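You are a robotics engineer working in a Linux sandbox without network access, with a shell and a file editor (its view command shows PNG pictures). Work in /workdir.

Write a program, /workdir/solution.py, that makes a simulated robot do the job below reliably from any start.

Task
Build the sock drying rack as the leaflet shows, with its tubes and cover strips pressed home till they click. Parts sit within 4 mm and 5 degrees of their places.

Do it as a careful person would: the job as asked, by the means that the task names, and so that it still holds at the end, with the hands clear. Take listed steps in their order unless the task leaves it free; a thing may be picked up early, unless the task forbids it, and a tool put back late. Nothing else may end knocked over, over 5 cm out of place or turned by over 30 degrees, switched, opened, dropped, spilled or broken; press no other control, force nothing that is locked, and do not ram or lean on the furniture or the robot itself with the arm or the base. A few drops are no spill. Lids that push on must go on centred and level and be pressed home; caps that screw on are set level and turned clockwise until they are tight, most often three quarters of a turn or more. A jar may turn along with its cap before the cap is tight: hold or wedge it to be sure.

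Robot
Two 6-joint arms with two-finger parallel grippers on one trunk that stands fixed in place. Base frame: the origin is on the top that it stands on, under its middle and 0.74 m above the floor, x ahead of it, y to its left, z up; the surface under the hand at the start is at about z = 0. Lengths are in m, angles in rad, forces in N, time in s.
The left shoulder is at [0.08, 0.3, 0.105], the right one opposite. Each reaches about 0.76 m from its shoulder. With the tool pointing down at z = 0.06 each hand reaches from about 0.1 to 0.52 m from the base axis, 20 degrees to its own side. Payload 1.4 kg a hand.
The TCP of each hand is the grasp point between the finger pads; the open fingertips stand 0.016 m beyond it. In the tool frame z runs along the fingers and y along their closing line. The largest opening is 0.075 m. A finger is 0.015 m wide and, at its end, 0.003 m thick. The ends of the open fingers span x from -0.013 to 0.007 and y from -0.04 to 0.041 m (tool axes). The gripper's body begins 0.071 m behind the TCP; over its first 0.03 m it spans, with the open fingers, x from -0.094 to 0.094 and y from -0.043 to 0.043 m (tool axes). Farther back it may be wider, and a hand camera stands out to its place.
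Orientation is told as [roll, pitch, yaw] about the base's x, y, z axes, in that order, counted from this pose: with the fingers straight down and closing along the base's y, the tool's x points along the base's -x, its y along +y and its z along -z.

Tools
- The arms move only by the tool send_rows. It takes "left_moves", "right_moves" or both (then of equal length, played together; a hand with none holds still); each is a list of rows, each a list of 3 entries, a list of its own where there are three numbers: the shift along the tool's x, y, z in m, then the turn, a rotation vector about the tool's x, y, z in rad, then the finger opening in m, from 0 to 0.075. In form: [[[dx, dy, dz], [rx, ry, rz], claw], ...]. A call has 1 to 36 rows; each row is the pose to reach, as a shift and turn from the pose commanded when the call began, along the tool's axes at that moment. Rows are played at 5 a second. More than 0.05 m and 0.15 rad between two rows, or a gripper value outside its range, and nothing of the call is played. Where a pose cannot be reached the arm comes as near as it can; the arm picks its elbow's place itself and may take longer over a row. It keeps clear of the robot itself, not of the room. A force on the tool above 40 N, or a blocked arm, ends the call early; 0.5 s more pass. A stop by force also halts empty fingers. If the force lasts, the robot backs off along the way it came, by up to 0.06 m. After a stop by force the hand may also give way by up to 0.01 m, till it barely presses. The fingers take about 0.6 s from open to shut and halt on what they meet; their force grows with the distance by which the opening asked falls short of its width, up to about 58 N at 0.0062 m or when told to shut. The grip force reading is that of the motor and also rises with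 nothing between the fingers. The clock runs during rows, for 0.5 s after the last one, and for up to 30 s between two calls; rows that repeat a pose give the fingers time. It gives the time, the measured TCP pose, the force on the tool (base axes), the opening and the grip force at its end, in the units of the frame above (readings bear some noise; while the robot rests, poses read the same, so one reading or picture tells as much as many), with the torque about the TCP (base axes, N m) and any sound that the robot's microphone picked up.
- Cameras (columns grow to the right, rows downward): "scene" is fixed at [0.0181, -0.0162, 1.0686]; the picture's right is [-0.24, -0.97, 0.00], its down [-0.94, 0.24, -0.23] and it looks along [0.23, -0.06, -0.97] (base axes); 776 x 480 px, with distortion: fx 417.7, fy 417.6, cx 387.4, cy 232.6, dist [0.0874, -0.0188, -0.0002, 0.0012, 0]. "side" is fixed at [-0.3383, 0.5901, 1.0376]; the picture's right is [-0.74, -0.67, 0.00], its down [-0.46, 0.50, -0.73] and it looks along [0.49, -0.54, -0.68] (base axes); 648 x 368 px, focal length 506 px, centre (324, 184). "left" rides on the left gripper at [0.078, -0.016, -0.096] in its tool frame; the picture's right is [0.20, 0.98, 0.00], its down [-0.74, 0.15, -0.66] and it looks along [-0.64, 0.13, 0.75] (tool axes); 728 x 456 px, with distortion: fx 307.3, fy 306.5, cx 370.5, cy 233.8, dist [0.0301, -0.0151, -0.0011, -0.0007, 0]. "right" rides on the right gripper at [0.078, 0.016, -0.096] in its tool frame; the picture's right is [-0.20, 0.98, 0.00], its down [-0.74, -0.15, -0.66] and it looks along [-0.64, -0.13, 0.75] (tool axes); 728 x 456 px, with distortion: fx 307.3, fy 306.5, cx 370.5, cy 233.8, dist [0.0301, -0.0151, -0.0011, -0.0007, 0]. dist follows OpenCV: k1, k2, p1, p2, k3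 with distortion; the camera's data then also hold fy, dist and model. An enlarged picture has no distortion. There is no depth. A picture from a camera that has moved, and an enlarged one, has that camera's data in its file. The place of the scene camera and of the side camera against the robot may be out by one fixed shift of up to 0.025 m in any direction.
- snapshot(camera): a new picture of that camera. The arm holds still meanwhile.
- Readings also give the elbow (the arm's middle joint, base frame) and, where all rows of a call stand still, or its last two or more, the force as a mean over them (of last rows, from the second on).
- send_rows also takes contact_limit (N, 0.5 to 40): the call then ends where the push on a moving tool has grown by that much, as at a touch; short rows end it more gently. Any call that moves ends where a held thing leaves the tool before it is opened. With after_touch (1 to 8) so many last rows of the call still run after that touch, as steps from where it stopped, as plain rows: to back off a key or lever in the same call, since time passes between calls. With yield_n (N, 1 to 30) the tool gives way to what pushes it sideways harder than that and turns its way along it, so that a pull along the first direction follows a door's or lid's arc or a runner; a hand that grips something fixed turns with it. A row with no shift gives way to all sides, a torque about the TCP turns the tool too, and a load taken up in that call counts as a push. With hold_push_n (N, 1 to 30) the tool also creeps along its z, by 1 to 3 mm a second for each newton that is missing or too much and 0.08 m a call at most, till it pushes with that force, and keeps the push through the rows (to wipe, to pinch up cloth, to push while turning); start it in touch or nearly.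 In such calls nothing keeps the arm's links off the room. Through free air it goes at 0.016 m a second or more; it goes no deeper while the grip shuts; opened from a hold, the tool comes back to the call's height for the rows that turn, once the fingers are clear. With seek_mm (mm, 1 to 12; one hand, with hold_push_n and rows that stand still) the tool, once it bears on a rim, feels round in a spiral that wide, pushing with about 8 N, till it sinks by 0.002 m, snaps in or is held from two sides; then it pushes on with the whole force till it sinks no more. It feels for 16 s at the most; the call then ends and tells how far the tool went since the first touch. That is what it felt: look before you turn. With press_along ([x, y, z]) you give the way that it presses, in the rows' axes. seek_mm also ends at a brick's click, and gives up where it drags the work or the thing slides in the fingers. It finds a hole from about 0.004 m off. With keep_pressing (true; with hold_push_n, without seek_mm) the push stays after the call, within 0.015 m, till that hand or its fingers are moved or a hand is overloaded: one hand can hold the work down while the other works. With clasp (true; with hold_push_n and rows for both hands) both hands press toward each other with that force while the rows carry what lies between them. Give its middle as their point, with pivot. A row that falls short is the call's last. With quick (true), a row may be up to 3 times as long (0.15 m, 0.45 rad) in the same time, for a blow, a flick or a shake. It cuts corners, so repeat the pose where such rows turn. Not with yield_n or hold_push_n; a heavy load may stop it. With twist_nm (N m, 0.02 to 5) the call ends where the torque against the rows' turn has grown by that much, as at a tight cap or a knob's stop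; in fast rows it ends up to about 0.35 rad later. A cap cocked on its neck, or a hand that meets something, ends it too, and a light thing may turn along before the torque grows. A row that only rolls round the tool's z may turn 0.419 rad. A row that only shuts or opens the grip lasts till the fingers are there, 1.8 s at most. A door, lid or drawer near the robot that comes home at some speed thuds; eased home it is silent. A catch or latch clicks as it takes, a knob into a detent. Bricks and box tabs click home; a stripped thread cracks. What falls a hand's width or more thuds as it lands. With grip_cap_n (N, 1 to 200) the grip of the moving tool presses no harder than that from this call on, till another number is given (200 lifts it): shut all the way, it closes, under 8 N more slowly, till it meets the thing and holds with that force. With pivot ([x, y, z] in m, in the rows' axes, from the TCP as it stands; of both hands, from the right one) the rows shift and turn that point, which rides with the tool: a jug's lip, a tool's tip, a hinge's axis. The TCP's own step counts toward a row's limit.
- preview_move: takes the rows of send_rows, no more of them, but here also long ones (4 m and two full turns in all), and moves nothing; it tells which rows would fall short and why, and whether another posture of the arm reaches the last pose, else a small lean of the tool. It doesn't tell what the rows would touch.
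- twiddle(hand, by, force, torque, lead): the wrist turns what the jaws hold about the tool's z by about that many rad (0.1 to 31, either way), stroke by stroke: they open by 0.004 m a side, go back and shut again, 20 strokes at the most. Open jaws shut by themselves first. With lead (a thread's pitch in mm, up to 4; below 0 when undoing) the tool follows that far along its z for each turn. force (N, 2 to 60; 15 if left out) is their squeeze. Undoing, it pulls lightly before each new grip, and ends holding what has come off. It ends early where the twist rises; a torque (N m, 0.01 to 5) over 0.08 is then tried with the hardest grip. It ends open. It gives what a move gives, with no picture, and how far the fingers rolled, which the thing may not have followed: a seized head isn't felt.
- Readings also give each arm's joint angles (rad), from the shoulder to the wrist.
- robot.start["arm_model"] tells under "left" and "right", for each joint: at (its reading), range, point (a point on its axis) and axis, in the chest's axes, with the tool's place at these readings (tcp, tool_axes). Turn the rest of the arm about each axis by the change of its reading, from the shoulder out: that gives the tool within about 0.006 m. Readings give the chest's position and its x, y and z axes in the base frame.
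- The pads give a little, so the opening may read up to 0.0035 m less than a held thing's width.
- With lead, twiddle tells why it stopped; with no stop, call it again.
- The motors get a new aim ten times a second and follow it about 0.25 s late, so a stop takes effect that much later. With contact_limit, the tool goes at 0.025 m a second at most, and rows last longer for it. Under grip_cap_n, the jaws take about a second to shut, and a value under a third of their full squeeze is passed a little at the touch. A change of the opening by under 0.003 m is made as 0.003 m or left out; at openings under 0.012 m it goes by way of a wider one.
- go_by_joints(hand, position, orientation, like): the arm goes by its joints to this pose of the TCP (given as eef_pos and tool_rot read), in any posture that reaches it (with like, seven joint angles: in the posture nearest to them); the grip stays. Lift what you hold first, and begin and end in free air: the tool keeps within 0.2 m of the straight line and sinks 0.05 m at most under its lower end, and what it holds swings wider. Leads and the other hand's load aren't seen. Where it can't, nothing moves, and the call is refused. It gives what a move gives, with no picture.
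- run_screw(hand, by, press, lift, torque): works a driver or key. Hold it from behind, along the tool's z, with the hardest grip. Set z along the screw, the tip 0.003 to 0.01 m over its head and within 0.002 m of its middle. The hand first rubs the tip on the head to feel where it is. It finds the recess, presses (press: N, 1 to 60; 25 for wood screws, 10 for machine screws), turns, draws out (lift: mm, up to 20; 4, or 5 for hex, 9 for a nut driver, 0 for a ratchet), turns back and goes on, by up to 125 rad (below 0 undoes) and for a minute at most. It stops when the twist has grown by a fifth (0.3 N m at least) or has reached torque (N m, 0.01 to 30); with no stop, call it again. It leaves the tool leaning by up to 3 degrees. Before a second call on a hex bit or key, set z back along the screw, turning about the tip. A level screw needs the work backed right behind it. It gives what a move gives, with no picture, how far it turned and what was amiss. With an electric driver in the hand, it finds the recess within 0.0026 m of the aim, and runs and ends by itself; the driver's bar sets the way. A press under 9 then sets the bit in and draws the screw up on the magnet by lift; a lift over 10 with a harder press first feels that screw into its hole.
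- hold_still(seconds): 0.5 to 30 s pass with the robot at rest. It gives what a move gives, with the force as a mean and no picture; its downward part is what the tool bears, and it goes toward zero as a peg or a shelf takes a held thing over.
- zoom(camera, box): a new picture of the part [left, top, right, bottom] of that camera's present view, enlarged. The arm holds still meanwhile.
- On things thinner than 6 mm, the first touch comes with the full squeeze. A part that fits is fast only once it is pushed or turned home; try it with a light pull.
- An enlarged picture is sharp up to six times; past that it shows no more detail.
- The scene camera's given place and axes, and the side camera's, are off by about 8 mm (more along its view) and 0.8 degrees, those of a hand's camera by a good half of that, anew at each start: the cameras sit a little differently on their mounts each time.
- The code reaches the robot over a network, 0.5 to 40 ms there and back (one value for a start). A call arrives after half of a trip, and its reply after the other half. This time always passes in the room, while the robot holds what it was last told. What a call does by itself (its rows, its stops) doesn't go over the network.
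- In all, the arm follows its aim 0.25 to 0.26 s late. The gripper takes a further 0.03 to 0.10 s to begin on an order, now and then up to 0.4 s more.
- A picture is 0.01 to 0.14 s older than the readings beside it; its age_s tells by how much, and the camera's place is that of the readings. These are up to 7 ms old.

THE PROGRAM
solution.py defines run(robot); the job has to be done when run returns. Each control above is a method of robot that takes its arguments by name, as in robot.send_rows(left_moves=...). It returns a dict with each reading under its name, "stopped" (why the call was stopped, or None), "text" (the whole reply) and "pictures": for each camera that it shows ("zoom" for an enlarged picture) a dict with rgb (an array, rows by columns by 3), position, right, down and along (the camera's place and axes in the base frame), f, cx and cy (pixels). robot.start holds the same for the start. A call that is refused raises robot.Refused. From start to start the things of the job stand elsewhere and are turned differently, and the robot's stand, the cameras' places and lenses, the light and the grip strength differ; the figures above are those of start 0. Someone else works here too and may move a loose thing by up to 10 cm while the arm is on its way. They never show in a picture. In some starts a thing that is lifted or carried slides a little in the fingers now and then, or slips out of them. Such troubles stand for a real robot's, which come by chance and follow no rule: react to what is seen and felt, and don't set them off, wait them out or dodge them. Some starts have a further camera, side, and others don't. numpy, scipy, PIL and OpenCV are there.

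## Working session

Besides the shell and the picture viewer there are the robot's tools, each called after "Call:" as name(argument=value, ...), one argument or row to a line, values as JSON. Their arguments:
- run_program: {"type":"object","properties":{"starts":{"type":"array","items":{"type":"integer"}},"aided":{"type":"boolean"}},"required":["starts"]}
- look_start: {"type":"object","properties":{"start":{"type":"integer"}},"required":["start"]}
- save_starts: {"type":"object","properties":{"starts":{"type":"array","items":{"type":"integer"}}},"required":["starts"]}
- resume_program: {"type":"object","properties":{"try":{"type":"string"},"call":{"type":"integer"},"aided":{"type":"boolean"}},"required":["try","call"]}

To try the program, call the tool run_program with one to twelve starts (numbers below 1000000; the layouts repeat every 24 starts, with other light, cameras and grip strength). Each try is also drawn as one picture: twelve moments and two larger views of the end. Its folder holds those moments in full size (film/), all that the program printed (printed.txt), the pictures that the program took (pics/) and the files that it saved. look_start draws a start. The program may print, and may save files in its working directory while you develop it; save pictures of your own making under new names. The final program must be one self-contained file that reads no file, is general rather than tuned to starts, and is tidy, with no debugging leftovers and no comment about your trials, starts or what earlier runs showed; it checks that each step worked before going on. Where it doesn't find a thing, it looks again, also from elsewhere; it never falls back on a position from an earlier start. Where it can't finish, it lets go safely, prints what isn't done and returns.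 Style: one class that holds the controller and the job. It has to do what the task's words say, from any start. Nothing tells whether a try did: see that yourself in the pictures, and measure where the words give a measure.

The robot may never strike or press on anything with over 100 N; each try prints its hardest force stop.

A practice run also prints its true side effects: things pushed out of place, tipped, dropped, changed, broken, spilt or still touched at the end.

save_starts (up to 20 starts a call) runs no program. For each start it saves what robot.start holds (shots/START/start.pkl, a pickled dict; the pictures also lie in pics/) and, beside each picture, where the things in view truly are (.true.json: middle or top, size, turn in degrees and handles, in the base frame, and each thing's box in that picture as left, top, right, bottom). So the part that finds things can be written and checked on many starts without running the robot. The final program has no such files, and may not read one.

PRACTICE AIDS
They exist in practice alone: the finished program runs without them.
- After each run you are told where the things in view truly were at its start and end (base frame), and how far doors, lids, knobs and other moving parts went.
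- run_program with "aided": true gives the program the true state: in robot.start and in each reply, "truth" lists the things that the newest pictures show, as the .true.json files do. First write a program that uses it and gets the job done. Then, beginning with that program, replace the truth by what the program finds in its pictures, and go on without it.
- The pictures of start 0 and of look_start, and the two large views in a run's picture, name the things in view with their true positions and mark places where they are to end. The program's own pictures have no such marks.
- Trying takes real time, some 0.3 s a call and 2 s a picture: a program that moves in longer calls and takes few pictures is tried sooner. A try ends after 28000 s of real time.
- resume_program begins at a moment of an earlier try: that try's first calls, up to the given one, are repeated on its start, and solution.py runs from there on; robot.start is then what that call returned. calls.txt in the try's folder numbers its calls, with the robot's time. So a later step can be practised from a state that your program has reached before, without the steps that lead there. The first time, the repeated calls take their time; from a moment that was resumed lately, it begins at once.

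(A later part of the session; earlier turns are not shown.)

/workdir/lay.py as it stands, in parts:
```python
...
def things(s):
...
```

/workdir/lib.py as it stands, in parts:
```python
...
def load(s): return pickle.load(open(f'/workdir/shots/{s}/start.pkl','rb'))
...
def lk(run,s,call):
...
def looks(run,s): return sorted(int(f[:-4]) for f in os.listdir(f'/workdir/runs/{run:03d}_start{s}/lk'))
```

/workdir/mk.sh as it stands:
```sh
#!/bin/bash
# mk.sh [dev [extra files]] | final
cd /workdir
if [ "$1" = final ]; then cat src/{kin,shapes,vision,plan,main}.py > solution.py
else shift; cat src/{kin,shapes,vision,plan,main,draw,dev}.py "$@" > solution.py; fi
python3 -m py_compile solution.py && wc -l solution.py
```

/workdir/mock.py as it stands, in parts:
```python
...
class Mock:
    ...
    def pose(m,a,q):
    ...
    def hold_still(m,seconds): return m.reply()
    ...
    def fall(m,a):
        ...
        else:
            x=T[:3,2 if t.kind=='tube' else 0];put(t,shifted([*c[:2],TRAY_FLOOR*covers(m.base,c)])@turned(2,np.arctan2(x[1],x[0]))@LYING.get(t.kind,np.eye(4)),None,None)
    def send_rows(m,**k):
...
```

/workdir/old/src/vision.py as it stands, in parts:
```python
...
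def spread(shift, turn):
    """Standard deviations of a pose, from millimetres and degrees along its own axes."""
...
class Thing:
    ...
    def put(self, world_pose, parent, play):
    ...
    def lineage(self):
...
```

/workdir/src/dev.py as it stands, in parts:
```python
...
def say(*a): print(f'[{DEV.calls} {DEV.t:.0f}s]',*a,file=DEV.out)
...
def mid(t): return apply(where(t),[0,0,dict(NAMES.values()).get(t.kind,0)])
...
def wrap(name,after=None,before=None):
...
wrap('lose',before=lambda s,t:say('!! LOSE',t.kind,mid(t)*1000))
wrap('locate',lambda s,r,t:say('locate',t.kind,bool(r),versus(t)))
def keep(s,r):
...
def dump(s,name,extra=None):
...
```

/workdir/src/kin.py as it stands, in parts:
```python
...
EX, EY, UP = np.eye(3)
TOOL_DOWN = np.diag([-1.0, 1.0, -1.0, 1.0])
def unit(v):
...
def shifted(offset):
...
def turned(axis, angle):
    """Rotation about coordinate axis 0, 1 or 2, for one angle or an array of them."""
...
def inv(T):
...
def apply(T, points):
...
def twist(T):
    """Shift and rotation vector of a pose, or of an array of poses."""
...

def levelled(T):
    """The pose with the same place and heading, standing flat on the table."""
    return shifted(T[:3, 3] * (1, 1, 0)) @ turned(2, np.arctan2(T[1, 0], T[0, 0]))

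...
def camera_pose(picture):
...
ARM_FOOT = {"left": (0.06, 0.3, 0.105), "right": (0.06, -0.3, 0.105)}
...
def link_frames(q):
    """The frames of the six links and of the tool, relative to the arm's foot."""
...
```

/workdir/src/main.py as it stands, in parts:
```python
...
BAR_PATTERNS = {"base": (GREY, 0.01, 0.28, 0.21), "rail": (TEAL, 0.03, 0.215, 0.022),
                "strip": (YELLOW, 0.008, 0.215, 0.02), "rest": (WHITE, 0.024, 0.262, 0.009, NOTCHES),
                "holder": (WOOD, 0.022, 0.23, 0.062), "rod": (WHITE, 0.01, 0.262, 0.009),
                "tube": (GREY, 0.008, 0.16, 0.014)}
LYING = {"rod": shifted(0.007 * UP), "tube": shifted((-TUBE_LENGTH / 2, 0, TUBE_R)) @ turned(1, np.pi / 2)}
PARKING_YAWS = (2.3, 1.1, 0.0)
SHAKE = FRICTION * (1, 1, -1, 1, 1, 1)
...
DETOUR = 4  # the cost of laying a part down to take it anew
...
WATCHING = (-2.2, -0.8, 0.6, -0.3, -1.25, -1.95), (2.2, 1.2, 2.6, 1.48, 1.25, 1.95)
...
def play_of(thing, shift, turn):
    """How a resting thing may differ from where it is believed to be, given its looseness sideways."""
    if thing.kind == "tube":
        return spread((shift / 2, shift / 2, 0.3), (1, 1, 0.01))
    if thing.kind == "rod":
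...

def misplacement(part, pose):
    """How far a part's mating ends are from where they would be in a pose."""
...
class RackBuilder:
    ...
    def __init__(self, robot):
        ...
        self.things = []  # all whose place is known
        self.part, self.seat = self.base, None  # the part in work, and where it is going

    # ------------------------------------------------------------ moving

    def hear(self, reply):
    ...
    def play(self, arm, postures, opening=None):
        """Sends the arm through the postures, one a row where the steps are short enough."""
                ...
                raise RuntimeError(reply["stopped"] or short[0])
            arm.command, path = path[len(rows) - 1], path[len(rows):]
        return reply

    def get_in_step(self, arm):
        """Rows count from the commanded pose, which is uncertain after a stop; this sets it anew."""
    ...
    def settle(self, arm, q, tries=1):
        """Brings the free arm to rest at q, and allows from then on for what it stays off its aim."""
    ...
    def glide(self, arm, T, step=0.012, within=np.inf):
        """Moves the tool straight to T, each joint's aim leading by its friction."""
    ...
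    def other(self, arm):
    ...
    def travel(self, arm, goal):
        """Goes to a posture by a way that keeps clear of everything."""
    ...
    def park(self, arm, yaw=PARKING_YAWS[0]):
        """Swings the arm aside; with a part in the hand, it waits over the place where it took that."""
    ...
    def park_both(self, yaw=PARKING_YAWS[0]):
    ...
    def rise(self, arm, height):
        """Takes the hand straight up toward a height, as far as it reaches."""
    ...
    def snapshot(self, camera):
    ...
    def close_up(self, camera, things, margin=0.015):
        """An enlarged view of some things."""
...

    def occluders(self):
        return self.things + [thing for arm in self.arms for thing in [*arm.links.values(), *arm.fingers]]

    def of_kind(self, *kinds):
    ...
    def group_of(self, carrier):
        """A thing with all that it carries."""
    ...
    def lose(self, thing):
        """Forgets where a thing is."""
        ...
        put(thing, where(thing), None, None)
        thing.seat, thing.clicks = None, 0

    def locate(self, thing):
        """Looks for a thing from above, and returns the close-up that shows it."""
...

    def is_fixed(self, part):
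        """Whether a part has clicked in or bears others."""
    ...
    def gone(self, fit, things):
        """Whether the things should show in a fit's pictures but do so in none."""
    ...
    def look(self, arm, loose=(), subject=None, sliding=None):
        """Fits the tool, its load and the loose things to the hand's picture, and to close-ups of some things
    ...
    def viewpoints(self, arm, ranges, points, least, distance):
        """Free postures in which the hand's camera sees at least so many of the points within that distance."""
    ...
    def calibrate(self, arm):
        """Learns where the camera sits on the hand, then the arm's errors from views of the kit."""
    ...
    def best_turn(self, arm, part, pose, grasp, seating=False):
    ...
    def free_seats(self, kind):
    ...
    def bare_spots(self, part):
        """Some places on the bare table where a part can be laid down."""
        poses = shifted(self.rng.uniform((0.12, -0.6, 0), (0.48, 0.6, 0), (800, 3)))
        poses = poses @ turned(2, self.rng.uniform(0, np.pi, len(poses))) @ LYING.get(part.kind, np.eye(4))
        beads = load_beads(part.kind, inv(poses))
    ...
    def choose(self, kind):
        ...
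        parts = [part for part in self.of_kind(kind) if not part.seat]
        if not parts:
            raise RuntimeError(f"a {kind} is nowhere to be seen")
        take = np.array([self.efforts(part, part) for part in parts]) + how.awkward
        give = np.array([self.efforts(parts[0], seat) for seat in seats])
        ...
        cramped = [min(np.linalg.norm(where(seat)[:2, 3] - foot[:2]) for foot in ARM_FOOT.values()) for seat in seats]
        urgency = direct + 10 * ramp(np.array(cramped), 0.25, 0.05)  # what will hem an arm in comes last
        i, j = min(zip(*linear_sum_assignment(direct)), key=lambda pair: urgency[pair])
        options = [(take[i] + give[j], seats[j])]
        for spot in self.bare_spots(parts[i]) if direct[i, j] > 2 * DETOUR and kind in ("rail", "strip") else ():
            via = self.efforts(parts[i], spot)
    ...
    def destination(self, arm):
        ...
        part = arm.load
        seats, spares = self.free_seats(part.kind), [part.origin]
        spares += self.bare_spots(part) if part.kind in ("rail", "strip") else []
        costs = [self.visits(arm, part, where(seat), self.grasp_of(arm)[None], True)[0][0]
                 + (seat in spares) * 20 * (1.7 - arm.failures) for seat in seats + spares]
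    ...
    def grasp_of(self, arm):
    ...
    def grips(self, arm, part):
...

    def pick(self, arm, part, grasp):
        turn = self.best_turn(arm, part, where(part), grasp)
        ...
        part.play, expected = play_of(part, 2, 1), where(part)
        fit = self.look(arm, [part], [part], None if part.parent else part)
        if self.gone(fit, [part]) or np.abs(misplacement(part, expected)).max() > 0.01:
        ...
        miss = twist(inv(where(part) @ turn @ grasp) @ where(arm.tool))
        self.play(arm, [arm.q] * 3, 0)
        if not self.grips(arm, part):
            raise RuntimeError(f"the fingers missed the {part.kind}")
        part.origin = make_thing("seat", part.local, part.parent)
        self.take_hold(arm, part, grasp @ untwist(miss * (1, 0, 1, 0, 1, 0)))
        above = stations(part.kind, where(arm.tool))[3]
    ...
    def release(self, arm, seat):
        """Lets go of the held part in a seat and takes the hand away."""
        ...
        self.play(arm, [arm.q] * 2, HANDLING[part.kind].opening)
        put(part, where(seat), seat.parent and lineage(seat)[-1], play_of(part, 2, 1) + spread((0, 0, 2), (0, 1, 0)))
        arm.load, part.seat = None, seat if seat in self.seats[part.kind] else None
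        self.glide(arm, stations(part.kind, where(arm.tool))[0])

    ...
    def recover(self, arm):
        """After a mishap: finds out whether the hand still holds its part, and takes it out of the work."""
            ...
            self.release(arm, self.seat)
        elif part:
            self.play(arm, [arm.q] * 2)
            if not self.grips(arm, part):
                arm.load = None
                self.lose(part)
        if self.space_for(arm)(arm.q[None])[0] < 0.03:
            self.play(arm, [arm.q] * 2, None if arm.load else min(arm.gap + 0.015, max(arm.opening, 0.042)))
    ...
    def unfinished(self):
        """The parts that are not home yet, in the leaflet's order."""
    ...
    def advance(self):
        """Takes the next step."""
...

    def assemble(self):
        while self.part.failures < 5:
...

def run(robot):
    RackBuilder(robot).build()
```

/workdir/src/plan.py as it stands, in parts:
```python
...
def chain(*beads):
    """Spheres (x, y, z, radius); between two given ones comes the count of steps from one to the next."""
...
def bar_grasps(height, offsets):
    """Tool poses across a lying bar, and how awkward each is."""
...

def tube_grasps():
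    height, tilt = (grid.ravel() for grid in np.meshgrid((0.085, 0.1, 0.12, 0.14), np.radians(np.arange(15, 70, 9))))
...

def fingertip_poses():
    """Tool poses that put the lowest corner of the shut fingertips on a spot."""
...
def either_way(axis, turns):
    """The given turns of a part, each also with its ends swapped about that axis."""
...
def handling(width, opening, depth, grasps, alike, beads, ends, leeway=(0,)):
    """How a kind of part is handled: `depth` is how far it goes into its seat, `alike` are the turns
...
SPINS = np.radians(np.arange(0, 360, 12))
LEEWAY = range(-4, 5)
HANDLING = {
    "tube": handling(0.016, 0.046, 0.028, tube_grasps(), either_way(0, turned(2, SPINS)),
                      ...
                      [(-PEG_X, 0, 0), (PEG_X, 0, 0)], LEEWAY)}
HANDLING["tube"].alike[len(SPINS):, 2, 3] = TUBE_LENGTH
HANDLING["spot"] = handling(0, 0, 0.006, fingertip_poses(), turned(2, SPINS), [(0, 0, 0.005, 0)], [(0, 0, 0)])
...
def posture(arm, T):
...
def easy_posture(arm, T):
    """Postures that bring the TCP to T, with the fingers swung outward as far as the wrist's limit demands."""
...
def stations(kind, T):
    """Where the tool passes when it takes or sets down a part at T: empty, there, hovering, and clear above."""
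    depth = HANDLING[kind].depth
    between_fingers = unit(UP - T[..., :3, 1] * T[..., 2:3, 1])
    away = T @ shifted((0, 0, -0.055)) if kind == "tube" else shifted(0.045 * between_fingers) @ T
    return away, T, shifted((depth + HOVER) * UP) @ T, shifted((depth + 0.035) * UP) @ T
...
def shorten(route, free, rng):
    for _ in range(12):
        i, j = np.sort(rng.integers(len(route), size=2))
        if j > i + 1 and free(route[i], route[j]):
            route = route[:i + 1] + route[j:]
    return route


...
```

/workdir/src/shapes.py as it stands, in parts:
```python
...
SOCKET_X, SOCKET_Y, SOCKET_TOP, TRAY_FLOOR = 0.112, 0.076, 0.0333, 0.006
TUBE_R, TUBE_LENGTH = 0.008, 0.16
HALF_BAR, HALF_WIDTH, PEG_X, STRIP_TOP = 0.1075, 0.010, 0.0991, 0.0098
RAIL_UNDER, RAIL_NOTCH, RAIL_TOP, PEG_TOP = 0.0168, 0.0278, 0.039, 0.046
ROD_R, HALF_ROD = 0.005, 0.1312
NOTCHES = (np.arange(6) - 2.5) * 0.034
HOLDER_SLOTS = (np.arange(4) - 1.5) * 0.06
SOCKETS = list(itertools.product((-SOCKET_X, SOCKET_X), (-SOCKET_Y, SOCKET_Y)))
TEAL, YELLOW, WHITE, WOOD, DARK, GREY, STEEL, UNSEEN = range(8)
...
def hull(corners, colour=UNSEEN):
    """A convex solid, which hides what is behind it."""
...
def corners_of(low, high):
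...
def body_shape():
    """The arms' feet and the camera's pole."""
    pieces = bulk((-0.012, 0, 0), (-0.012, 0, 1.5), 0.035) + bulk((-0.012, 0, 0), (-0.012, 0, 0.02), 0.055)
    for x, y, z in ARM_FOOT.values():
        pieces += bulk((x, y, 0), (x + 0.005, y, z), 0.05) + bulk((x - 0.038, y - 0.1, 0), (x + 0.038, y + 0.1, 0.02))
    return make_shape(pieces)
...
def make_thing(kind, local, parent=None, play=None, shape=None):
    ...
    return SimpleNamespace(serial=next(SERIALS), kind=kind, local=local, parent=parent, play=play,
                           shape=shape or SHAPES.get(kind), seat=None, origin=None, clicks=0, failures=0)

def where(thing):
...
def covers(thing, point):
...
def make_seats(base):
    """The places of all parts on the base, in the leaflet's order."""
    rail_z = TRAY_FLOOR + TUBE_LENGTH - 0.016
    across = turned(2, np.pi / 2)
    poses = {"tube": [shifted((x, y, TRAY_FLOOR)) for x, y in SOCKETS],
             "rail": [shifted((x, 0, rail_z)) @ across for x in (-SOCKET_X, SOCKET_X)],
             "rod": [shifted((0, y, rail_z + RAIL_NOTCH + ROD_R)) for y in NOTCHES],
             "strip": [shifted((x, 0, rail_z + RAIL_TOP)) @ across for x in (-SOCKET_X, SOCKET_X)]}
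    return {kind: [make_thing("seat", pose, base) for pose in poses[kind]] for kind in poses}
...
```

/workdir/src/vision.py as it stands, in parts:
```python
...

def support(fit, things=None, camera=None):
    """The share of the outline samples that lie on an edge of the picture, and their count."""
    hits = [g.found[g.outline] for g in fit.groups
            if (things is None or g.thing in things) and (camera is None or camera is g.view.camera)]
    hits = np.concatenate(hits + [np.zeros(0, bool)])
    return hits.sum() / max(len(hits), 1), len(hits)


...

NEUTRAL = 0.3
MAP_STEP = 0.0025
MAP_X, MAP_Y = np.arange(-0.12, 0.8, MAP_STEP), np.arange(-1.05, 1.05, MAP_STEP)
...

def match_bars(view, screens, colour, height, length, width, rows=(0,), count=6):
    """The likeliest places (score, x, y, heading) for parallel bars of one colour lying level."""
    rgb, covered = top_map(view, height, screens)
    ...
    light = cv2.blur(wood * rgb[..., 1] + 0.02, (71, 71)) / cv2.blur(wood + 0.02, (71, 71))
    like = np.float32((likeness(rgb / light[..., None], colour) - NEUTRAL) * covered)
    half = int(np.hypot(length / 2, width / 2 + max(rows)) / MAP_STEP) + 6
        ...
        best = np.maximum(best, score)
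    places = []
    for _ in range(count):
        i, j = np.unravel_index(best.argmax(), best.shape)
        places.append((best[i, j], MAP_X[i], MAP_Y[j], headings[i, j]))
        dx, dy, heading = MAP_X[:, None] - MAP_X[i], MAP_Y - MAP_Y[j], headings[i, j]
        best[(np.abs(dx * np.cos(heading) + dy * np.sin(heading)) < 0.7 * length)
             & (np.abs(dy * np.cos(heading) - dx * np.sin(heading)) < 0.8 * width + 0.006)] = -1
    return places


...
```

View /workdir/v/a.png

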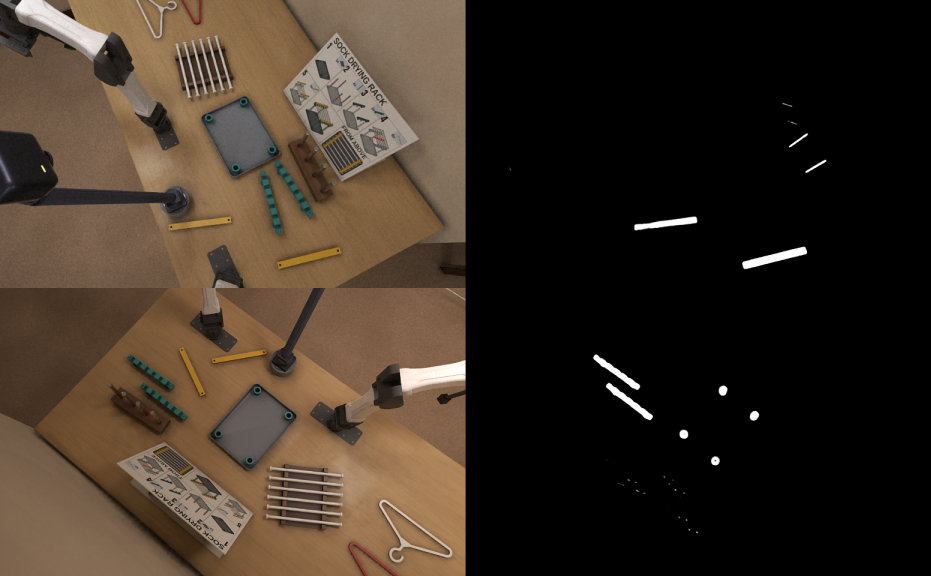

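```bash
cd /workdir && python3 - <<'P'
import sys;sys.argv=['','strip']
from t27 import *
b,W=setup('p118');print([where(t)[:2,3] for t in W if t.kind=='strip'],twist(inv(camera_pose(b.robot.p))@b.scene.local));print(np.array(match_bars(b.scene.view,b.occluders(),*BAR_PATTERNS['strip']))[:3])
P
grep "locate strip" runs/020_start118/log.txt | cut -c1-120
cat > t28.py <<'P'
# t28.py KIND X Y YAW STEP : coarse candidate + align on a pseudo zoom
import sys;A=sys.argv[1:];sys.argv=['',A[0]]
from t27 import *
def test(s):
    b,W=setup(s);k=A[0];arms=b.occluders();eye=where(b.scene)[:3,3];out=[]
    C=match_bars(b.scene.view,arms,*BAR_PATTERNS[k])
    for t in[t for t in W if t.kind==k]:
        pts=apply(where(t),t.shape.edges[:,:3]);vis=np.mean(np.isinf(cast(arms,eye,pts)[0]))
        if vis<.6: continue
        th=[x for x in b.kit if x.kind==k][0];_,x,y,h=min(C,key=lambda c:np.hypot(*(where(t)[:2,3]-c[1:3])));th.local=shifted((x,y,0))@turned(2,h)
        g=b.group_of(th)[:int(A[5]) if len(A)>5 else 9];v=b.close_up(b.scene,g,.04);t0=time.time();align([v],g,th,arms,float(A[4]),x=float(A[1]),y=float(A[2]),yaw=float(A[3]))
        e=twist(inv(where(t))@th.local)[[0,1,5]];e[2]=(e[2]+np.pi/2)%np.pi-np.pi/2;out.append((s,vis,*np.abs(e)*(1e3,1e3,57.3),time.time()-t0))
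    return out
R=sum(Pool(2).map(test,S,1),[]);M=np.array([r[2:] for r in R]);print(len(M),'median',np.median(M,0),'95%',np.percentile(M,95,0))
print(*[f'{r[0]}(v{r[1]:.1f} {r[2]:.0f},{r[3]:.0f},{r[4]:.0f})' for r in R if max(r[2:4])>6 or r[4]>3][:25])
P
time timeout 560 python3 t28.py holder 27 30 15 3
```

```text
[array([ 0.05, -0.1 ]), array([ 0.33, -0.36])] [ 0.01  0.    0.01 -0.01  0.   -0.  ]
[[ 0.92  0.05 -0.11  2.83]
 [ 0.2   0.57 -0.17  0.1 ]
 [ 0.19  0.57 -0.05  0.1 ]]
[11 20s] locate strip True strip true [ 326. -359.    5.] tilt 0 est-true [ 1.2 26.4 -0. ]
[12 20s] locate strip True strip true [  46. -104.    5.] tilt 0 est-true [-1.7 22.7 -0. ]
92 median [0.71 0.81 0.8  1.21] 95% [2.33 2.04 4.45 1.38]
9(v1.0 1,1,12) 99(v1.0 1,0,4) 1011(v1.0 1,1,6) 1017(v1.0 0,1,9) 1035(v1.0 0,0,5) 1041(v1.0 1,2,12) p99(v1.0 1,0,4)
real	1m32.:00s
user	2m50.381s
sys	0m9.009s
```

```bash
cd /workdir && python3 - <<'P'
import sys;sys.argv=['','strip']
from t27 import *
for s in('9','1011','1041'):
    b,W=setup(s);c=np.array([where(t)[:2,3] for t in W if t.kind=='tube']);u=np.linalg.svd(c-c.mean(0))[2][0];h=[t for t in W if t.kind=='holder'][0];print(s,np.degrees(np.arccos(abs(u@where(h)[:2,0]))))
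b,W=setup('p118');rgb,cov=top_map(b.scene.view,.008,b.occluders())
wood=np.float32(cov&table_like(rgb));light=cv2.blur(wood*rgb[...,1]+.02,(71,71))/cv2.blur(wood+.02,(71,71))
i,j=np.searchsorted(MAP_X,.33),np.searchsorted(MAP_Y,-.36);print(cov[i,j],rgb[i,j],light[i,j],likeness(rgb/light[...,None],YELLOW)[i-6:i+7,j])
print(np.array(match_bars(b.scene.view,b.occluders(),*BAR_PATTERNS['strip'])))
P
```

```text
9 12.477928347175032
1011 6.506615873748866
1041 12.477928347175032
True [1.36 1.6  2.01] 0.8678297 [0. 0. 0. 0. 0. 0. 0. 0. 0. 0. 0. 0. 0.]
[[ 0.92  0.05 -0.11  2.83]
 [ 0.2   0.57 -0.17  0.1 ]
 [ 0.19  0.57 -0.05  0.1 ]
 [ 0.16  0.06 -0.09  2.51]
 [ 0.16  0.19 -0.15  2.88]
 [ 0.15  0.04 -0.13  2.51]]
```

```bash
cd /workdir && sed -i 's/    f=f.exp\/w{s}.pkl./    b.snapshot(b.scene);f=f"exp\/w{s}.pkl"/' t27.py && rm -f exp/wp*.pkl && cat > t29.py <<'P'
# presence scores of real parts and phantoms, from recorded looks
from lib import *
from multiprocessing import Pool
def shares(fit,t,cam):
    G=[g for g in fit.groups if g.thing is t and g.view.camera is cam]
    if not G or G[0].outline.sum()<=20: return None
    g=G[0];o=g.outline;n2=g.found&(abs(g.miss)<2*g.noise);n3=g.found&(abs(g.miss)<3*g.noise)
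    return [g.found[o].mean(),n3[o].mean(),n2[o].mean(),max(g.found.mean(),g.found[o].mean()),max(n3.mean(),n3[o].mean())]
def test(a):
    s,c=a;b=lk(20,s,c);arm,loose,subject,sliding=b.extra;out=[]
    if not subject: return []
    rng=np.random.default_rng(c);t=b.part;fit=b.look(arm,loose,subject);how='held' if arm.load else 'rest'
    for v in fit.views:
        r=shares(fit,t,v.camera)
        if r: out.append((t.kind,how,'scene' if v.camera is b.scene else 'hand',r))
    if not arm.load:
        t.local=t.local@shifted((0.03,0,0) if t.kind=='tube' else (0,.017 if t.kind=='rod' else .03,0));t.play=play_of(t,2,1);fit=fit_edges(fit.views[1:2],[t],[t],b.occluders());r=shares(fit,t,b.scene)
        if r: out.append((t.kind,'phantom','scene',r))
    return out
A=[(s,c) for s in(96,99,100,102,104,106,108,115,117,118) for i,c in enumerate(looks(20,s)) if c>44 and (pickle.load(open(f'runs/020_start{s}/lk/{c}.pkl','rb'))['extra'][0].load is None or i%8==0)]
R=sum(Pool(2).map(test,A,4),[]);pickle.dump(R,open('exp/pres.pkl','wb'))
for k in sorted({r[:3] for r in R}):
    M=np.array([r[3] for r in R if r[:3]==k]);p=(50,95,100) if k[1]=='phantom' else (0,5,50);print(*k,len(M),*np.percentile(M,p,0).T)
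P
time timeout 570 python3 t29.py
```

```text
rail held hand 28 [0.67 0.78 0.92] [0.57 0.69 0.86] [0.52 0.62 0.76] [0.81 0.88 0.94] [0.72 0.81 0.87]
rail held scene 12 [0.77 0.82 0.98] [0.7  0.71 0.88] [0.4  0.55 0.87] [0.77 0.83 0.98] [0.71 0.71 0.89]
rail phantom scene 35 [0.   0.04 0.07] [0.   0.03 0.07] [0.   0.03 0.07] [0.   0.14 0.16] [0.   0.11 0.13]
rail rest hand 60 [0.75 0.81 0.96] [0.65 0.72 0.89] [0.58 0.67 0.8 ] [0.84 0.9  0.96] [0.76 0.78 0.89]
rail rest scene 32 [0.8  0.9  0.98] [0.75 0.86 0.95] [0.71 0.8  0.91] [0.89 0.93 0.98] [0.83 0.88 0.95]
rod held hand 49 [0.32 0.52 0.82] [0.28 0.44 0.71] [0.22 0.37 0.65] [0.39 0.58 0.85] [0.31 0.49 0.72]
rod held scene 31 [0.63 0.67 0.96] [0.56 0.62 0.9 ] [0.48 0.56 0.84] [0.68 0.71 0.96] [0.57 0.63 0.91]
rod phantom scene 101 [0.   0.21 0.38] [0.   0.17 0.35] [0.   0.16 0.35] [0.   0.24 0.38] [0.   0.23 0.35]
rod rest hand 184 [0.44 0.63 0.92] [0.22 0.57 0.84] [0.2  0.51 0.78] [0.51 0.69 0.93] [0.34 0.6  0.85]
rod rest scene 104 [0.52 0.66 0.95] [0.48 0.57 0.87] [0.41 0.47 0.79] [0.56 0.69 0.95] [0.48 0.58 0.87]
strip held hand 28 [0.58 0.63 0.88] [0.52 0.57 0.82] [0.48 0.55 0.76] [0.67 0.7  0.9 ] [0.63 0.64 0.84]
strip held scene 10 [0.72 0.81 0.96] [0.72 0.81 0.95] [0.7  0.78 0.95] [0.81 0.86 0.96] [0.81 0.86 0.96]
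strip phantom scene 50 [0. 0. 0.] [0. 0. 0.] [0. 0. 0.] [0. 0. 0.] [0. 0. 0.]
strip rest hand 80 [0.37 0.78 0.98] [0.37 0.61 0.96] [0.34 0.54 0.91] [0.37 0.81 0.98] [0.37 0.7  0.96]
strip rest scene 46 [0.67 0.82 0.98] [0.67 0.82 0.97] [0.62 0.77 0.93] [0.67 0.87 0.98] [0.67 0.87 0.97]
tube held hand 40 [0.92 0.93 0.99] [0.77 0.87 0.95] [0.74 0.84 0.92] [0.92 0.93 0.99] [0.77 0.87 0.95]
tube held scene 4 [0.55 0.61 0.99] [0.55 0.61 0.96] [0.55 0.59 0.92] [0.55 0.61 0.99] [0.55 0.61 0.96]
tube phantom scene 24 [0.14 0.61 0.69] [0.09 0.49 0.57] [0.07 0.29 0.52] [0.18 0.61 0.69] [0.12 0.49 0.57]
tube rest hand 40 [0.9  0.92 0.98] [0.78 0.8  0.91] [0.64 0.71 0.85] [0.9  0.93 0.98] [0.78 0.8  0.91]
tube rest scene 20 [0.7  0.72 0.93] [0.48 0.53 0.83] [0.43 0.46 0.71] [0.7  0.72 0.93] [0.48 0.53 0.83]
real	1m27.918s
user	2m48.261s
sys	0m1.205s
```

```bash
cd /workdir && grep -c NEUTRAL src/vision.py && grep -c "def guesses" src/main.py; PYTHONPATH=. python3 - <<'P'
from sub import sub
import re
s=open('src/main.py').read()
def between(a,b): return s[s.index(a):s.index(b)]
sub('vision','''    """The share of the outline samples that lie on an edge of the picture, and their count."""
    hits = [g.found[g.outline] for g in fit.groups
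            if (things is None or g.thing in things) and (camera is None or camera is g.view.camera)]
    hits = np.concatenate(hits + [np.zeros(0, bool)])
    return hits.sum() / max(len(hits), 1), len(hits)
''','''    """The share of the things' outline, or of all their edges, that the pictures bear out, and the outline's samples."""
    groups = [g for g in fit.groups if g.thing in things and (camera is None or camera is g.view.camera)]
    found, outline = np.hstack([np.zeros((2, 0), bool)] + [(g.found, g.outline) for g in groups])
    return max(hits.sum() / max(len(hits), 1) for hits in (found, found[outline])), outline.sum()
''','def support(fit, things=None, camera=None):','def support(fit, things, camera=None):',
'''rows=(0,), count=6):
    """The likeliest places (score, x, y, heading) for parallel bars of one colour lying level."""''','''rows=(0,)):
    """Yields the likeliest places (x, y, heading) for parallel bars of one colour lying level."""''',
'''    places = []
    for _ in range(count):
        i, j = np.unravel_index(best.argmax(), best.shape)
        places.append((best[i, j], MAP_X[i], MAP_Y[j], headings[i, j]))
''','''    for _ in range(12):
        i, j = np.unravel_index(best.argmax(), best.shape)
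        if best[i, j] < 0.22:
            break
        yield MAP_X[i], MAP_Y[j], headings[i, j]
''','''< 0.8 * width + 0.006)] = -1
    return places
''','''< 0.8 * width + 0.006)] = -1
''','NEUTRAL = 0.3\n','UNKNOWN = 0.3  # the likeness that a hidden spot is taken to have\n','- NEUTRAL)','- UNKNOWN)')
sub('kin','''def levelled(T):''','''def heading_of(T):
    return np.arctan2(T[1, 0], T[0, 0])


def levelled(T):''','turned(2, np.arctan2(T[1, 0], T[0, 0]))','turned(2, heading_of(T))')
sub('shapes','seat=None, origin=None, clicks=0','seat=None, origin=None, astray=False, clicks=0',
'''0.02), 0.055)
    for x, y, z in ARM_FOOT''','''0.02), 0.055)
    pieces += hull(corners_of((-0.03, -0.02, 0), (0.01, 0.02, 0.8)))
    for x, y, z in ARM_FOOT''',
'''    rail_z = TRAY_FLOOR + TUBE_LENGTH - 0.016
''','','''ROD_R, HALF_ROD = 0.005, 0.1312
''','''ROD_R, HALF_ROD = 0.005, 0.1312
RAIL_LEVEL = TRAY_FLOOR + TUBE_LENGTH - 0.016
''','(x, 0, rail_z))','(x, 0, RAIL_LEVEL))','rail_z + RAIL_NOTCH','RAIL_LEVEL + RAIL_NOTCH','rail_z + RAIL_TOP','RAIL_LEVEL + RAIL_TOP')
p=open('src/plan.py').read()
sub('plan',p[p.index('def tube_grasps'):p.index('def fingertip_poses')],'''def tube_grasps(heights, tilts):
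    """Tool poses on a standing tube, and how awkward each is."""
    height, tilt = (grid.ravel() for grid in np.meshgrid(heights, np.radians(tilts)))
    poses = shifted(np.outer(height, UP)) @ turned(1, -tilt) @ TOOL_DOWN
    return poses, ((height - 0.085) / 0.06) ** 2 + ((np.abs(tilt) - 0.6) / 0.5) ** 2


def with_makeshifts(usual, move, makeshifts):
    """Adds grasps, moved on the part, that are meant for a part which has fallen."""
    return np.concatenate([usual[0], move @ makeshifts[0]]), np.r_[usual[1], makeshifts[1] + 25]


''',p[p.index('HANDLING = {'):p.index('HANDLING["tube"].alike')],'''ALONG_BAR = np.linspace(-0.08, 0.08, 9)
TUBE_GRASPS = with_makeshifts(tube_grasps((0.085, 0.1, 0.12, 0.14), np.arange(15, 70, 9)), shifted(-0.0085 * EX),
                              tube_grasps((0.09, 0.13), (-75, -60, -47, 60, 70, 80, 90)))
RAIL_GRASPS = with_makeshifts(bar_grasps(0.033, ALONG_BAR), shifted(0.028 * UP) @ turned(0, np.pi / 2),
                              bar_grasps(0.007, (-0.034, 0, 0.034)))
ROD_GRASPS = with_makeshifts(bar_grasps(0.006, (-0.085, -0.06, -0.03, 0, 0.03, 0.06, 0.085)), shifted(0.0035 * UP),
                             bar_grasps(0.006, (-0.07, 0, 0.07)))
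HANDLING = {
    "tube": handling(0.016, 0.046, 0.028, TUBE_GRASPS, either_way(0, turned(2, SPINS)),
                     [chain((0, 0, 0.008, TUBE_R), 9, (0, 0, 0.152, TUBE_R))], [(0, 0, 0), (0, 0, 0.06)]),
    "rail": handling(0.02, 0.042, 0.017, RAIL_GRASPS, either_way(2, [np.eye(4)]),
                     [chain((-0.1, 0, 0.029, 0.012), 12, (0.1, 0, 0.029, 0.012)),
                      chain((-SOCKET_Y, 0, 0.012, 0.014), 1, (SOCKET_Y, 0, 0.012, 0.014))],
                     [(-SOCKET_Y, 0, 0), (SOCKET_Y, 0, 0)], LEEWAY),
    "rod": handling(0.01, 0.028, 0.012, ROD_GRASPS, either_way(2, turned(0, SPINS)),
                    [chain((-0.126, 0, 0, 0.006), 18, (0.126, 0, 0, 0.006))], [(-SOCKET_X, 0, 0), (SOCKET_X, 0, 0)]),
    "strip": handling(0.02, 0.042, 0.008, bar_grasps(0.0175, ALONG_BAR), either_way(2, [np.eye(4)]),
                      [chain((-0.103, y, 0.005, 0.005), 12, (0.103, y, 0.005, 0.005)) for y in (-0.005, 0.005)],
                      [(-PEG_X, 0, 0), (PEG_X, 0, 0)], LEEWAY)}
''','''    between_fingers = unit(UP - T[..., :3, 1] * T[..., 2:3, 1])
''','''    lean = T[..., 2:3, 1]
    between_fingers = unit(UP - lean * T[..., :3, 1] - lean ** 2 * T[..., :3, 2])
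''')
sub('main','''LYING = {"rod": shifted(0.007 * UP), "tube": shifted((-TUBE_LENGTH / 2, 0, TUBE_R)) @ turned(1, np.pi / 2)}
''','''LYING = {"rod": [shifted(0.007 * UP)], "tube": [shifted((-TUBE_LENGTH / 2, 0, TUBE_R)) @ turned(1, np.pi / 2)],
         "rail": [np.eye(4)] + [shifted((0, s * 0.026, 0.015)) @ turned(0, s * 1.69) for s in (-1, 1)],
         "strip": [np.eye(4)]}
''','''    if thing.kind == "tube":
        return spread((shift / 2''','''    if thing.astray and not thing.parent:
        return spread(2 * shift, 3 * turn)
    if thing.kind == "tube":
        return spread((shift / 2''',
'''            arm.command, path = path[len(rows) - 1], path[len(rows):]
''','''            arm.command, path = path[len(rows) - 1], path[len(rows):]
            if arm.load and not arm.opening and not self.grips(arm, arm.load):
                raise RuntimeError(f"the {arm.load.kind} has slipped out of the fingers")
''',
'''    def occluders(self):
        return self.things + [thing for arm in self.arms for thing in [*arm.links.values(), *arm.fingers]]
''','''    def limbs(self):
        return [self.body] + [thing for arm in self.arms for thing in [*arm.links.values(), *arm.fingers]]

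    def occluders(self):
        return self.things + self.limbs()
''','''        thing.seat, thing.clicks = None, 0
''','''        thing.seat, thing.clicks, thing.astray = None, 0, thing.kind in LYING
''',
between('    def locate(self, thing):','    def is_fixed'),'''    def guesses(self, thing, view):
        """Yields places where a thing may be. One that went astray may have fallen over, or onto the rack."""
        colour, height, *bars = BAR_PATTERNS[thing.kind]
        if thing.astray:
            yield from filter(None, self.free_seats(thing.kind) + [thing.origin])
        former = heading_of(thing.local)
        for level in (0, RAIL_LEVEL + RAIL_TOP)[:1 + thing.astray]:
            for x, y, heading in match_bars(view, self.limbs(), colour, level + height, *bars):
                place = shifted((x, y, level)) @ turned(2, heading + np.pi * np.round((former - heading) / np.pi))
                if not level or covers(self.base, (x, y, 0)):
                    yield from (make_thing("seat", place @ pose) for pose in (LYING[thing.kind] if thing.astray else [np.eye(4)]))

    def try_out(self, thing, camera, free):
        """Fits a thing to a close-up of its guessed place; tells how well that bears it out, and gives the view."""
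        group = self.group_of(thing)
        view = self.close_up(camera, group, 0.035)
        if thing.kind != "tube":
            wide = thing.kind in ("base", "holder")
            align([view], group, thing, self.occluders(), 3, x=33, y=30 if wide else 9, yaw=15 if wide else 5)
        fit = fit_edges([view], group, free, self.occluders() + group, 12)
        share, count = support(fit, group)
        vague = not thing.astray and camera not in free and np.diag(covariance_of(fit, thing))[:2].max() > 1e-6
        core = apply(where(thing), HANDLING[thing.kind].beads[:, :3] if thing.kind in LYING else [(0, 0, 0)])
        known = np.isfinite(cast(self.of_kind(thing.kind), where(camera)[:3, 3], core)[0]).mean() > 0.6
        return 0 if count < 40 or vague or known else share, view

    def locate(self, thing, camera):
        """Looks for a thing with a camera, and returns the close-up that shows it."""
        group, results = self.group_of(thing), []
        free = group + [camera] * (not self.things)
        unfitted = [(part.local, part.parent) for part in free]
        for place in self.guesses(thing, camera.view):
            self.set_down(thing, place)
            for part in group:
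                part.play = play_of(part, 3, 1.5) if part is thing else play_of(part, 0.5, 0.3)
            share, view = self.try_out(thing, camera, free)
            results.append((share, view, thing.seat, [(part.local, part.parent) for part in free]))
            restore(free, unfitted)
            if share > 0.8 and not thing.astray:
                break
        _, view, thing.seat, poses = max(results + [(0.62, None, None, unfitted)], key=lambda result: result[0])
        restore(free, poses)
        self.things += group * bool(view)
        return view

    def missing(self):
        return [thing for thing in self.kit if thing.parent is None and thing not in self.things]

    def survey(self):
        """Looks from above for all things whose place is unknown, with the arms out of the way in one way after
        the other. The first time, this also corrects the scene camera's pose."""
        for yaw in PARKING_YAWS:
            if not self.missing():
                break
            self.park_both(yaw)
            self.snapshot(self.scene)
            views = [view for thing in self.missing() for view in [self.locate(thing, self.scene)] if view]
            if self.of_kind("base") and not self.of_kind("leaflet"):
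                fit_edges(views, self.things, self.things + [self.scene], self.occluders(), 12)
                self.things.append(make_thing("leaflet", leaflet_pose(self.scene.view, where(self.base)[:3, 3])))

    def search(self, thing):
        """Looks for a thing with the hands' cameras, around where it was last known to be."""
        for arm in [arm for arm in self.arms if not arm.load] * 2:
            spots = np.clip(self.rng.normal(where(thing)[:3, 3], 0.15, (12, 3)), (0.15, -0.6, 0), (0.6, 0.6, 0))
            postures = self.viewpoints(arm, WATCHING, spots, 6, 0.9)
            if len(postures):
                self.park(self.other(arm))
                self.travel(arm, postures[link_frames(postures)[:, 6, 2, 3].argmax()])
                self.look(arm)
                if self.locate(thing, arm.camera):
                    return self.park(arm)
        raise RuntimeError(f"a {thing.kind} is nowhere to be seen")

    def inspect(self):
        """Checks from above that all things are where they are believed to be, and finds those that are not."""
        self.park_both()
        self.base.local, self.base.play = levelled(self.base.local), play_of(self.base, 0.01, 0.01)
        glance = fit_edges([self.snapshot(self.scene)], self.things, [self.base], self.occluders(), 2)
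        for carrier in [thing for thing in self.kit if thing.parent is None and thing in self.things]:
            group = [thing for thing in self.group_of(carrier) if thing.kind not in FIXTURES]
            if carrier is self.base or any(self.gone(glance, [thing]) for thing in group):
                free = [thing for thing in group if not self.is_fixed(thing)]
                for thing in free:
                    thing.play = play_of(thing, 2, 1) if thing is carrier else play_of(thing, 1, 0.5)
                fit = fit_edges([self.close_up(self.scene, group)], group, free, self.occluders())
                for thing in free:
                    if thing in self.things and self.gone(fit, self.group_of(thing)):
                        self.lose(thing)
        self.survey()
        needed = [self.base] + [lineage(part)[-1] for part in self.unfinished() if part.kind == self.unfinished()[0].kind]
        for thing in self.missing():
            if thing in needed:
                self.search(thing)
        for part in self.kit:
            if part.seat and not self.is_fixed(part) and np.abs(misplacement(part, where(part.seat))).max() > 0.003:
                part.seat = None
                part.failures += 1

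''','''PARKING_YAWS = ''','''FIXTURES = "holder", "rest"
PARKING_YAWS = ''','''def misplacement(part, pose):''','''def restore(things, poses):
    for thing, (local, parent) in zip(things, poses):
        thing.local, thing.parent = local, parent


def misplacement(part, pose):''',
'LYING.get(part.kind, np.eye(4))','LYING[part.kind][0]',
'''        if not parts:
            raise RuntimeError(f"a {kind} is nowhere to be seen")
''','','''# what will hem an arm in comes last
''','''# what will hem an arm in comes last
        urgency -= 100 * np.array([[part.astray] for part in parts])
''','''if direct[i, j] > 2 * DETOUR and kind in ("rail", "strip") else ():''','''if direct[i, j] > 2 * DETOUR else ():''',
'''        """Some places on the bare table where a part can be laid down."""
''','''        """Some places on the bare table where a part can be laid down; what rolls is not, unless it has fallen."""
        if part.kind in ("tube", "rod") and not part.astray:
            return []
''','''        seats, spares = self.free_seats(part.kind), [part.origin]
        spares += self.bare_spots(part) if part.kind in ("rail", "strip") else []
''','''        seats, spares = self.free_seats(part.kind), [part.origin] + self.bare_spots(part)
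''','''None if part.parent else part)''','''None if part.parent or part.kind == "tube" else part)''',
'''            raise RuntimeError(f"the fingers missed''','''            self.lose(part)
            raise RuntimeError(f"the fingers missed''',
'''        part.origin = make_thing("seat", part.local, part.parent)
''','','''        self.play(arm, [arm.q] * 3, 0)
''','''        self.play(arm, [arm.q] * 3, 0)
        part.origin = make_thing("seat", part.local, part.parent)
''',
'''    def pick(self, arm, part, grasp):''','''    def set_down(self, part, seat):
        """Notes that the part rests in a place."""
        put(part, where(seat), seat.parent and lineage(seat)[-1], play_of(part, 2, 1) + spread((0, 0, 2), (0, 1, 0)))
        part.seat = seat if seat in self.seats.get(part.kind, ()) else None

    def pick(self, arm, part, grasp):''',
'''        put(part, where(seat), seat.parent and lineage(seat)[-1], play_of(part, 2, 1) + spread((0, 0, 2), (0, 1, 0)))
        arm.load, part.seat = None, seat if seat in self.seats[part.kind] else None
''','''        self.set_down(part, seat)
        arm.load = None
''','''        elif part:
            self.play(arm, [arm.q] * 2)
            if not''','''        elif part:
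            self.hear(self.robot.hold_still(seconds=1))
            if not''',
between('    def assemble(self):','def run(robot)'),'''    def prepare(self):
        """Finds the kit and calibrates the arms on it."""
        for arm in self.arms:
            self.rise(arm, 0.3)
        self.survey()
        if self.base in self.missing():
            raise RuntimeError("the base is nowhere to be seen")
        for arm in self.arms:
            self.calibrate(arm)
        self.body.local = shifted(np.mean([arm.errors[12:15] for arm in self.arms], 0))
        self.prepared = True

    def assemble(self):
        for _ in range(MOST_STEPS):
            try:
                if not self.prepared:
                    self.prepare()
                self.inspect()
                if not self.unfinished():
                    return
                self.advance()
            except self.troubles as trouble:
                print(trouble)
                self.part.failures += 1
                for arm in self.arms:
                    with contextlib.suppress(*self.troubles):
                        self.recover(arm)
                if self.part.failures >= MOST_FAILURES:
                    return

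    def put_back(self, arm):
        """Sets the held part down where it was taken from, or on the bare table."""
        for seat in [arm.load.origin] + self.bare_spots(arm.load):
            with contextlib.suppress(*self.troubles):
                if arm.load:
                    grasp = self.grasp_of(arm)
                    T = where(seat) @ self.best_turn(arm, arm.load, where(seat), grasp, True) @ grasp
                    self.travel(arm, easy_posture(arm, stations(arm.load.kind, T)[3]))
                    self.settle(arm, posture(arm, stations(arm.load.kind, T)[2]), 3)
                    self.glide(arm, T, 0.006)
                    self.release(arm, seat)

    def build(self):
        self.assemble()
        for arm in self.arms:
            if arm.load:
                self.put_back(arm)
        with contextlib.suppress(*self.troubles):
            self.park_both()
        if self.unfinished():
            print("Not done:", ", ".join(part.kind for part in self.unfinished()))


''','''# the part in work, and where it is going
''','''# the part in work, and where it is going
        self.prepared = False
''')
sub('dev',"wrap('locate',lambda s,r,t:","wrap('try_out',lambda s,r,t,*a:say('  try',t.kind,round(r[0],2),mid(t)*1000))\nwrap('locate',lambda s,r,t,c:")
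P
./mk.sh dev && (python3 mock.py 7 drop:1 drop:8 > /tmp/m7.txt 2>&1 & python3 mock.py 5 move:3 drop:6 move:10 > /tmp/m5.txt 2>&1; wait); tail -n 8 /tmp/m7.txt /tmp/m5.txt | cut -c1-250; rm -rf runs/000_start11; ./brief.sh 0
```

```text
2
0
1923 solution.py
==> /tmp/m7.txt <==
    ~~~~~~~~~~~~~^^
  File "/workdir/solution.py", line 1777, in assemble
    for _ in range(MOST_STEPS):
                   ^^^^^^^^^^
NameError: name 'MOST_STEPS' is not defined

real 0 cpu 1 {}
mock 7 seated 0 clicks 0

==> /tmp/m5.txt <==
    ~~~~~~~~~~~~~^^
  File "/workdir/solution.py", line 1777, in assemble
    for _ in range(MOST_STEPS):
                   ^^^^^^^^^^
NameError: name 'MOST_STEPS' is not defined

real 0 cpu 1 {}
mock 5 seated 0 clicks 0
000_start5 NameError: name 'MOST_STEPS' is not defined
000_start7 NameError: name 'MOST_STEPS' is not defined
```

```bash
cd /workdir && grep -q "^MOST_STEPS" src/main.py || PYTHONPATH=. python3 - <<'P'
from sub import sub
sub('main','DETOUR = 4 ','MOST_STEPS, MOST_FAILURES = 70, 8  # in all, and with one part\nDETOUR = 4 ')
P
cat > mk2.sh <<'P'
#!/bin/bash
# mk2.sh "S faults" "S faults" : two mock runs side by side
cd /workdir; rm -rf runs/000_*; ./mk.sh dev >/dev/null
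timeout 560 python3 mock.py $1 > /tmp/m1.txt 2>&1 & timeout 560 python3 mock.py $2 > /tmp/m2.txt 2>&1; wait
tail -qn 4 /tmp/m1.txt /tmp/m2.txt | cut -c1-160; ./brief.sh 0 | cut -c1-1200
P
chmod +x mk2.sh; ./mk2.sh "7 drop:1 drop:8" "5 move:3 drop:6 move:10"
```

```text
operands could not be broadcast together with shapes (4,2,4) (4,26,4) 
Not done: tube, tube, tube, tube, rail, rail, rod, rod, rod, rod, rod, rod, strip, strip
real 16 cpu 17 {'send_rows': (35, 0), 'snapshotscene': (2, 0), 'zoomscene': (11, 1), 'snapshotleft': (5, 1), 'snapshotright': (6, 1), 'hold_still': (1, 0)}
mock 7 seated 0 clicks 0
operands could not be broadcast together with shapes (4,8,3) (3,4) 
Not done: rail, rod, rod, rod, rod, rod, rod, strip, strip
real 50 cpu 50 {'send_rows': (183, 3), 'snapshotscene': (9, 0), 'zoomscene': (40, 3), 'snapshotleft': (5, 1), 'snapshotright': (28, 3), 'zoomleft': (17, 2), 'ho
mock 5 seated 5 clicks 4
000_start5 48:r-tube*. 87:r-tube*. 127:r-tube <146 the tube or its seat is not where it should be > <154 LOSE base [ 274.7 -194.4   17. ]>*. 184:r-tube*. 227:r-rail. 270:r-rail <281 the rail has slipped out of the fingers > <282 LOSE rail [ 297.8 -287.1  226. ]> <284 TROUBLE ValueError: operands could not be broadcast together with shap> <284 TROUBLE ValueError: operands could not be broadcast together with shap> <284 TROUBLE ValueError: operands could not be broadcast together with shap> <284 TROUBLE ValueError: operands could not be broadcast together with shap> <284 TROUBLE ValueError: operands could not be broadcast together with shap> <284 TROUBLE ValueError: operands could not be broadcast together with shap> <284 TROUBLE ValueError: operands could not be broadcast together with shap>
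000_start7 45:r-tube <57 the tube has slipped out of the fingers > <58 LOSE tube [ 425.6 -145.9  158. ]> <60 TROUBLE ValueError: operands could not be broadcast together with shap> <60 TROUBLE ValueError: operands could not be broadcast together with shap> <60 TROUBLE ValueError: operands could not be broadcast together with shap> <60 TROUBLE ValueError: operands could not be broadcast together with shap> <60 TROUBLE ValueError: operands could not be broadcast together with shap> <60 TROUBLE ValueError: operands could not be broadcast together with shap> <60 TROUBLE ValueError: operands could not be broadcast together with shap>
```

```bash
cd /workdir && grep -h -m1 "ValueError" runs/000_start*/log.txt | cut -c1-300; grep -n -B1 -A12 "def guesses" src/main.py | head -5; grep -n "def apply" -A2 src/kin.py
```

```text
[284 561s] !! TROUBLE ValueError: operands could not be broadcast together with shapes (4,8,3) (3,4) IN ['assemble', 'inspect', 'snapshot', 'f', 'snapshot', 'picture', 'apply']
[60 131s] !! TROUBLE ValueError: operands could not be broadcast together with shapes (4,2,4) (4,26,4) IN ['assemble', 'inspect', 'snapshot', 'f', 'snapshot', 'picture']
215-
216:    def guesses(self, thing, view):
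217-        """Yields places where a thing may be. One that went astray may have fallen over, or onto the rack."""
218-        colour, height, *bars = BAR_PATTERNS[thing.kind]
219-        if thing.astray:
50:def apply(T, points):
51-    return np.asarray(points, float) @ T[:3, :3].T + T[:3, 3]
52-
```

```bash
cd /workdir && sed -i 's/LYING.get(t.kind,np.eye(4))/LYING[t.kind][-1]/' mock.py && ./mk2.sh "7 drop:1 drop:8" "5 drop:6 move:10"
```

```text
the place is out of reach
Not done: tube, rail, rail, rod, rod, rod, rod, rod, rod, strip, strip
real 53 cpu 53 {'send_rows': (112, 1), 'snapshotscene': (13, 1), 'zoomscene': (55, 4), 'snapshotleft': (5, 1), 'snapshotright': (18, 2), 'hold_still': (1, 0), '
mock 7 seated 3 clicks 3
the place is out of reach
Not done: rail, rod, rod, rod, rod, rod, rod, strip, strip
real 67 cpu 67 {'send_rows': (173, 2), 'snapshotscene': (15, 0), 'zoomscene': (73, 4), 'snapshotleft': (5, 0), 'snapshotright': (27, 3), 'zoomleft': (16, 2), 'h
mock 5 seated 5 clicks 4
000_start5 48:r-tube*. 87:r-tube*. 127:r-tube*. 170:r-tube*. 211:r-rail. 252:r-rail <263 the rail has slipped out of the fingers > <264 LOSE rail [ 260.2 -300.3  231.9]> 298:l-rail <298 the place is out of reach > 300:l-rail <300 the place is out of reach > 302:l-rail <302 the place is out of reach > 304:l-rail <304 the place is out of reach > 306:l-rail <306 the place is out of reach > 308:l-rail <308 the place is out of reach > 310:l-rail <310 the place is out of reach >
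000_start7 45:r-tube <57 the tube has slipped out of the fingers > <58 LOSE tube [ 425.6 -145.9  158. ]> 85:r-tube*. 125:r-tube*. 163:r-tube*. 201:l-tube <201 the place is out of reach > 203:l-tube <203 the place is out of reach > 205:l-tube <205 the place is out of reach > 207:l-tube <207 the place is out of reach > 209:l-tube <209 the place is out of reach > 211:l-tube <211 the place is out of reach > 213:l-tube <213 the place is out of reach >
```

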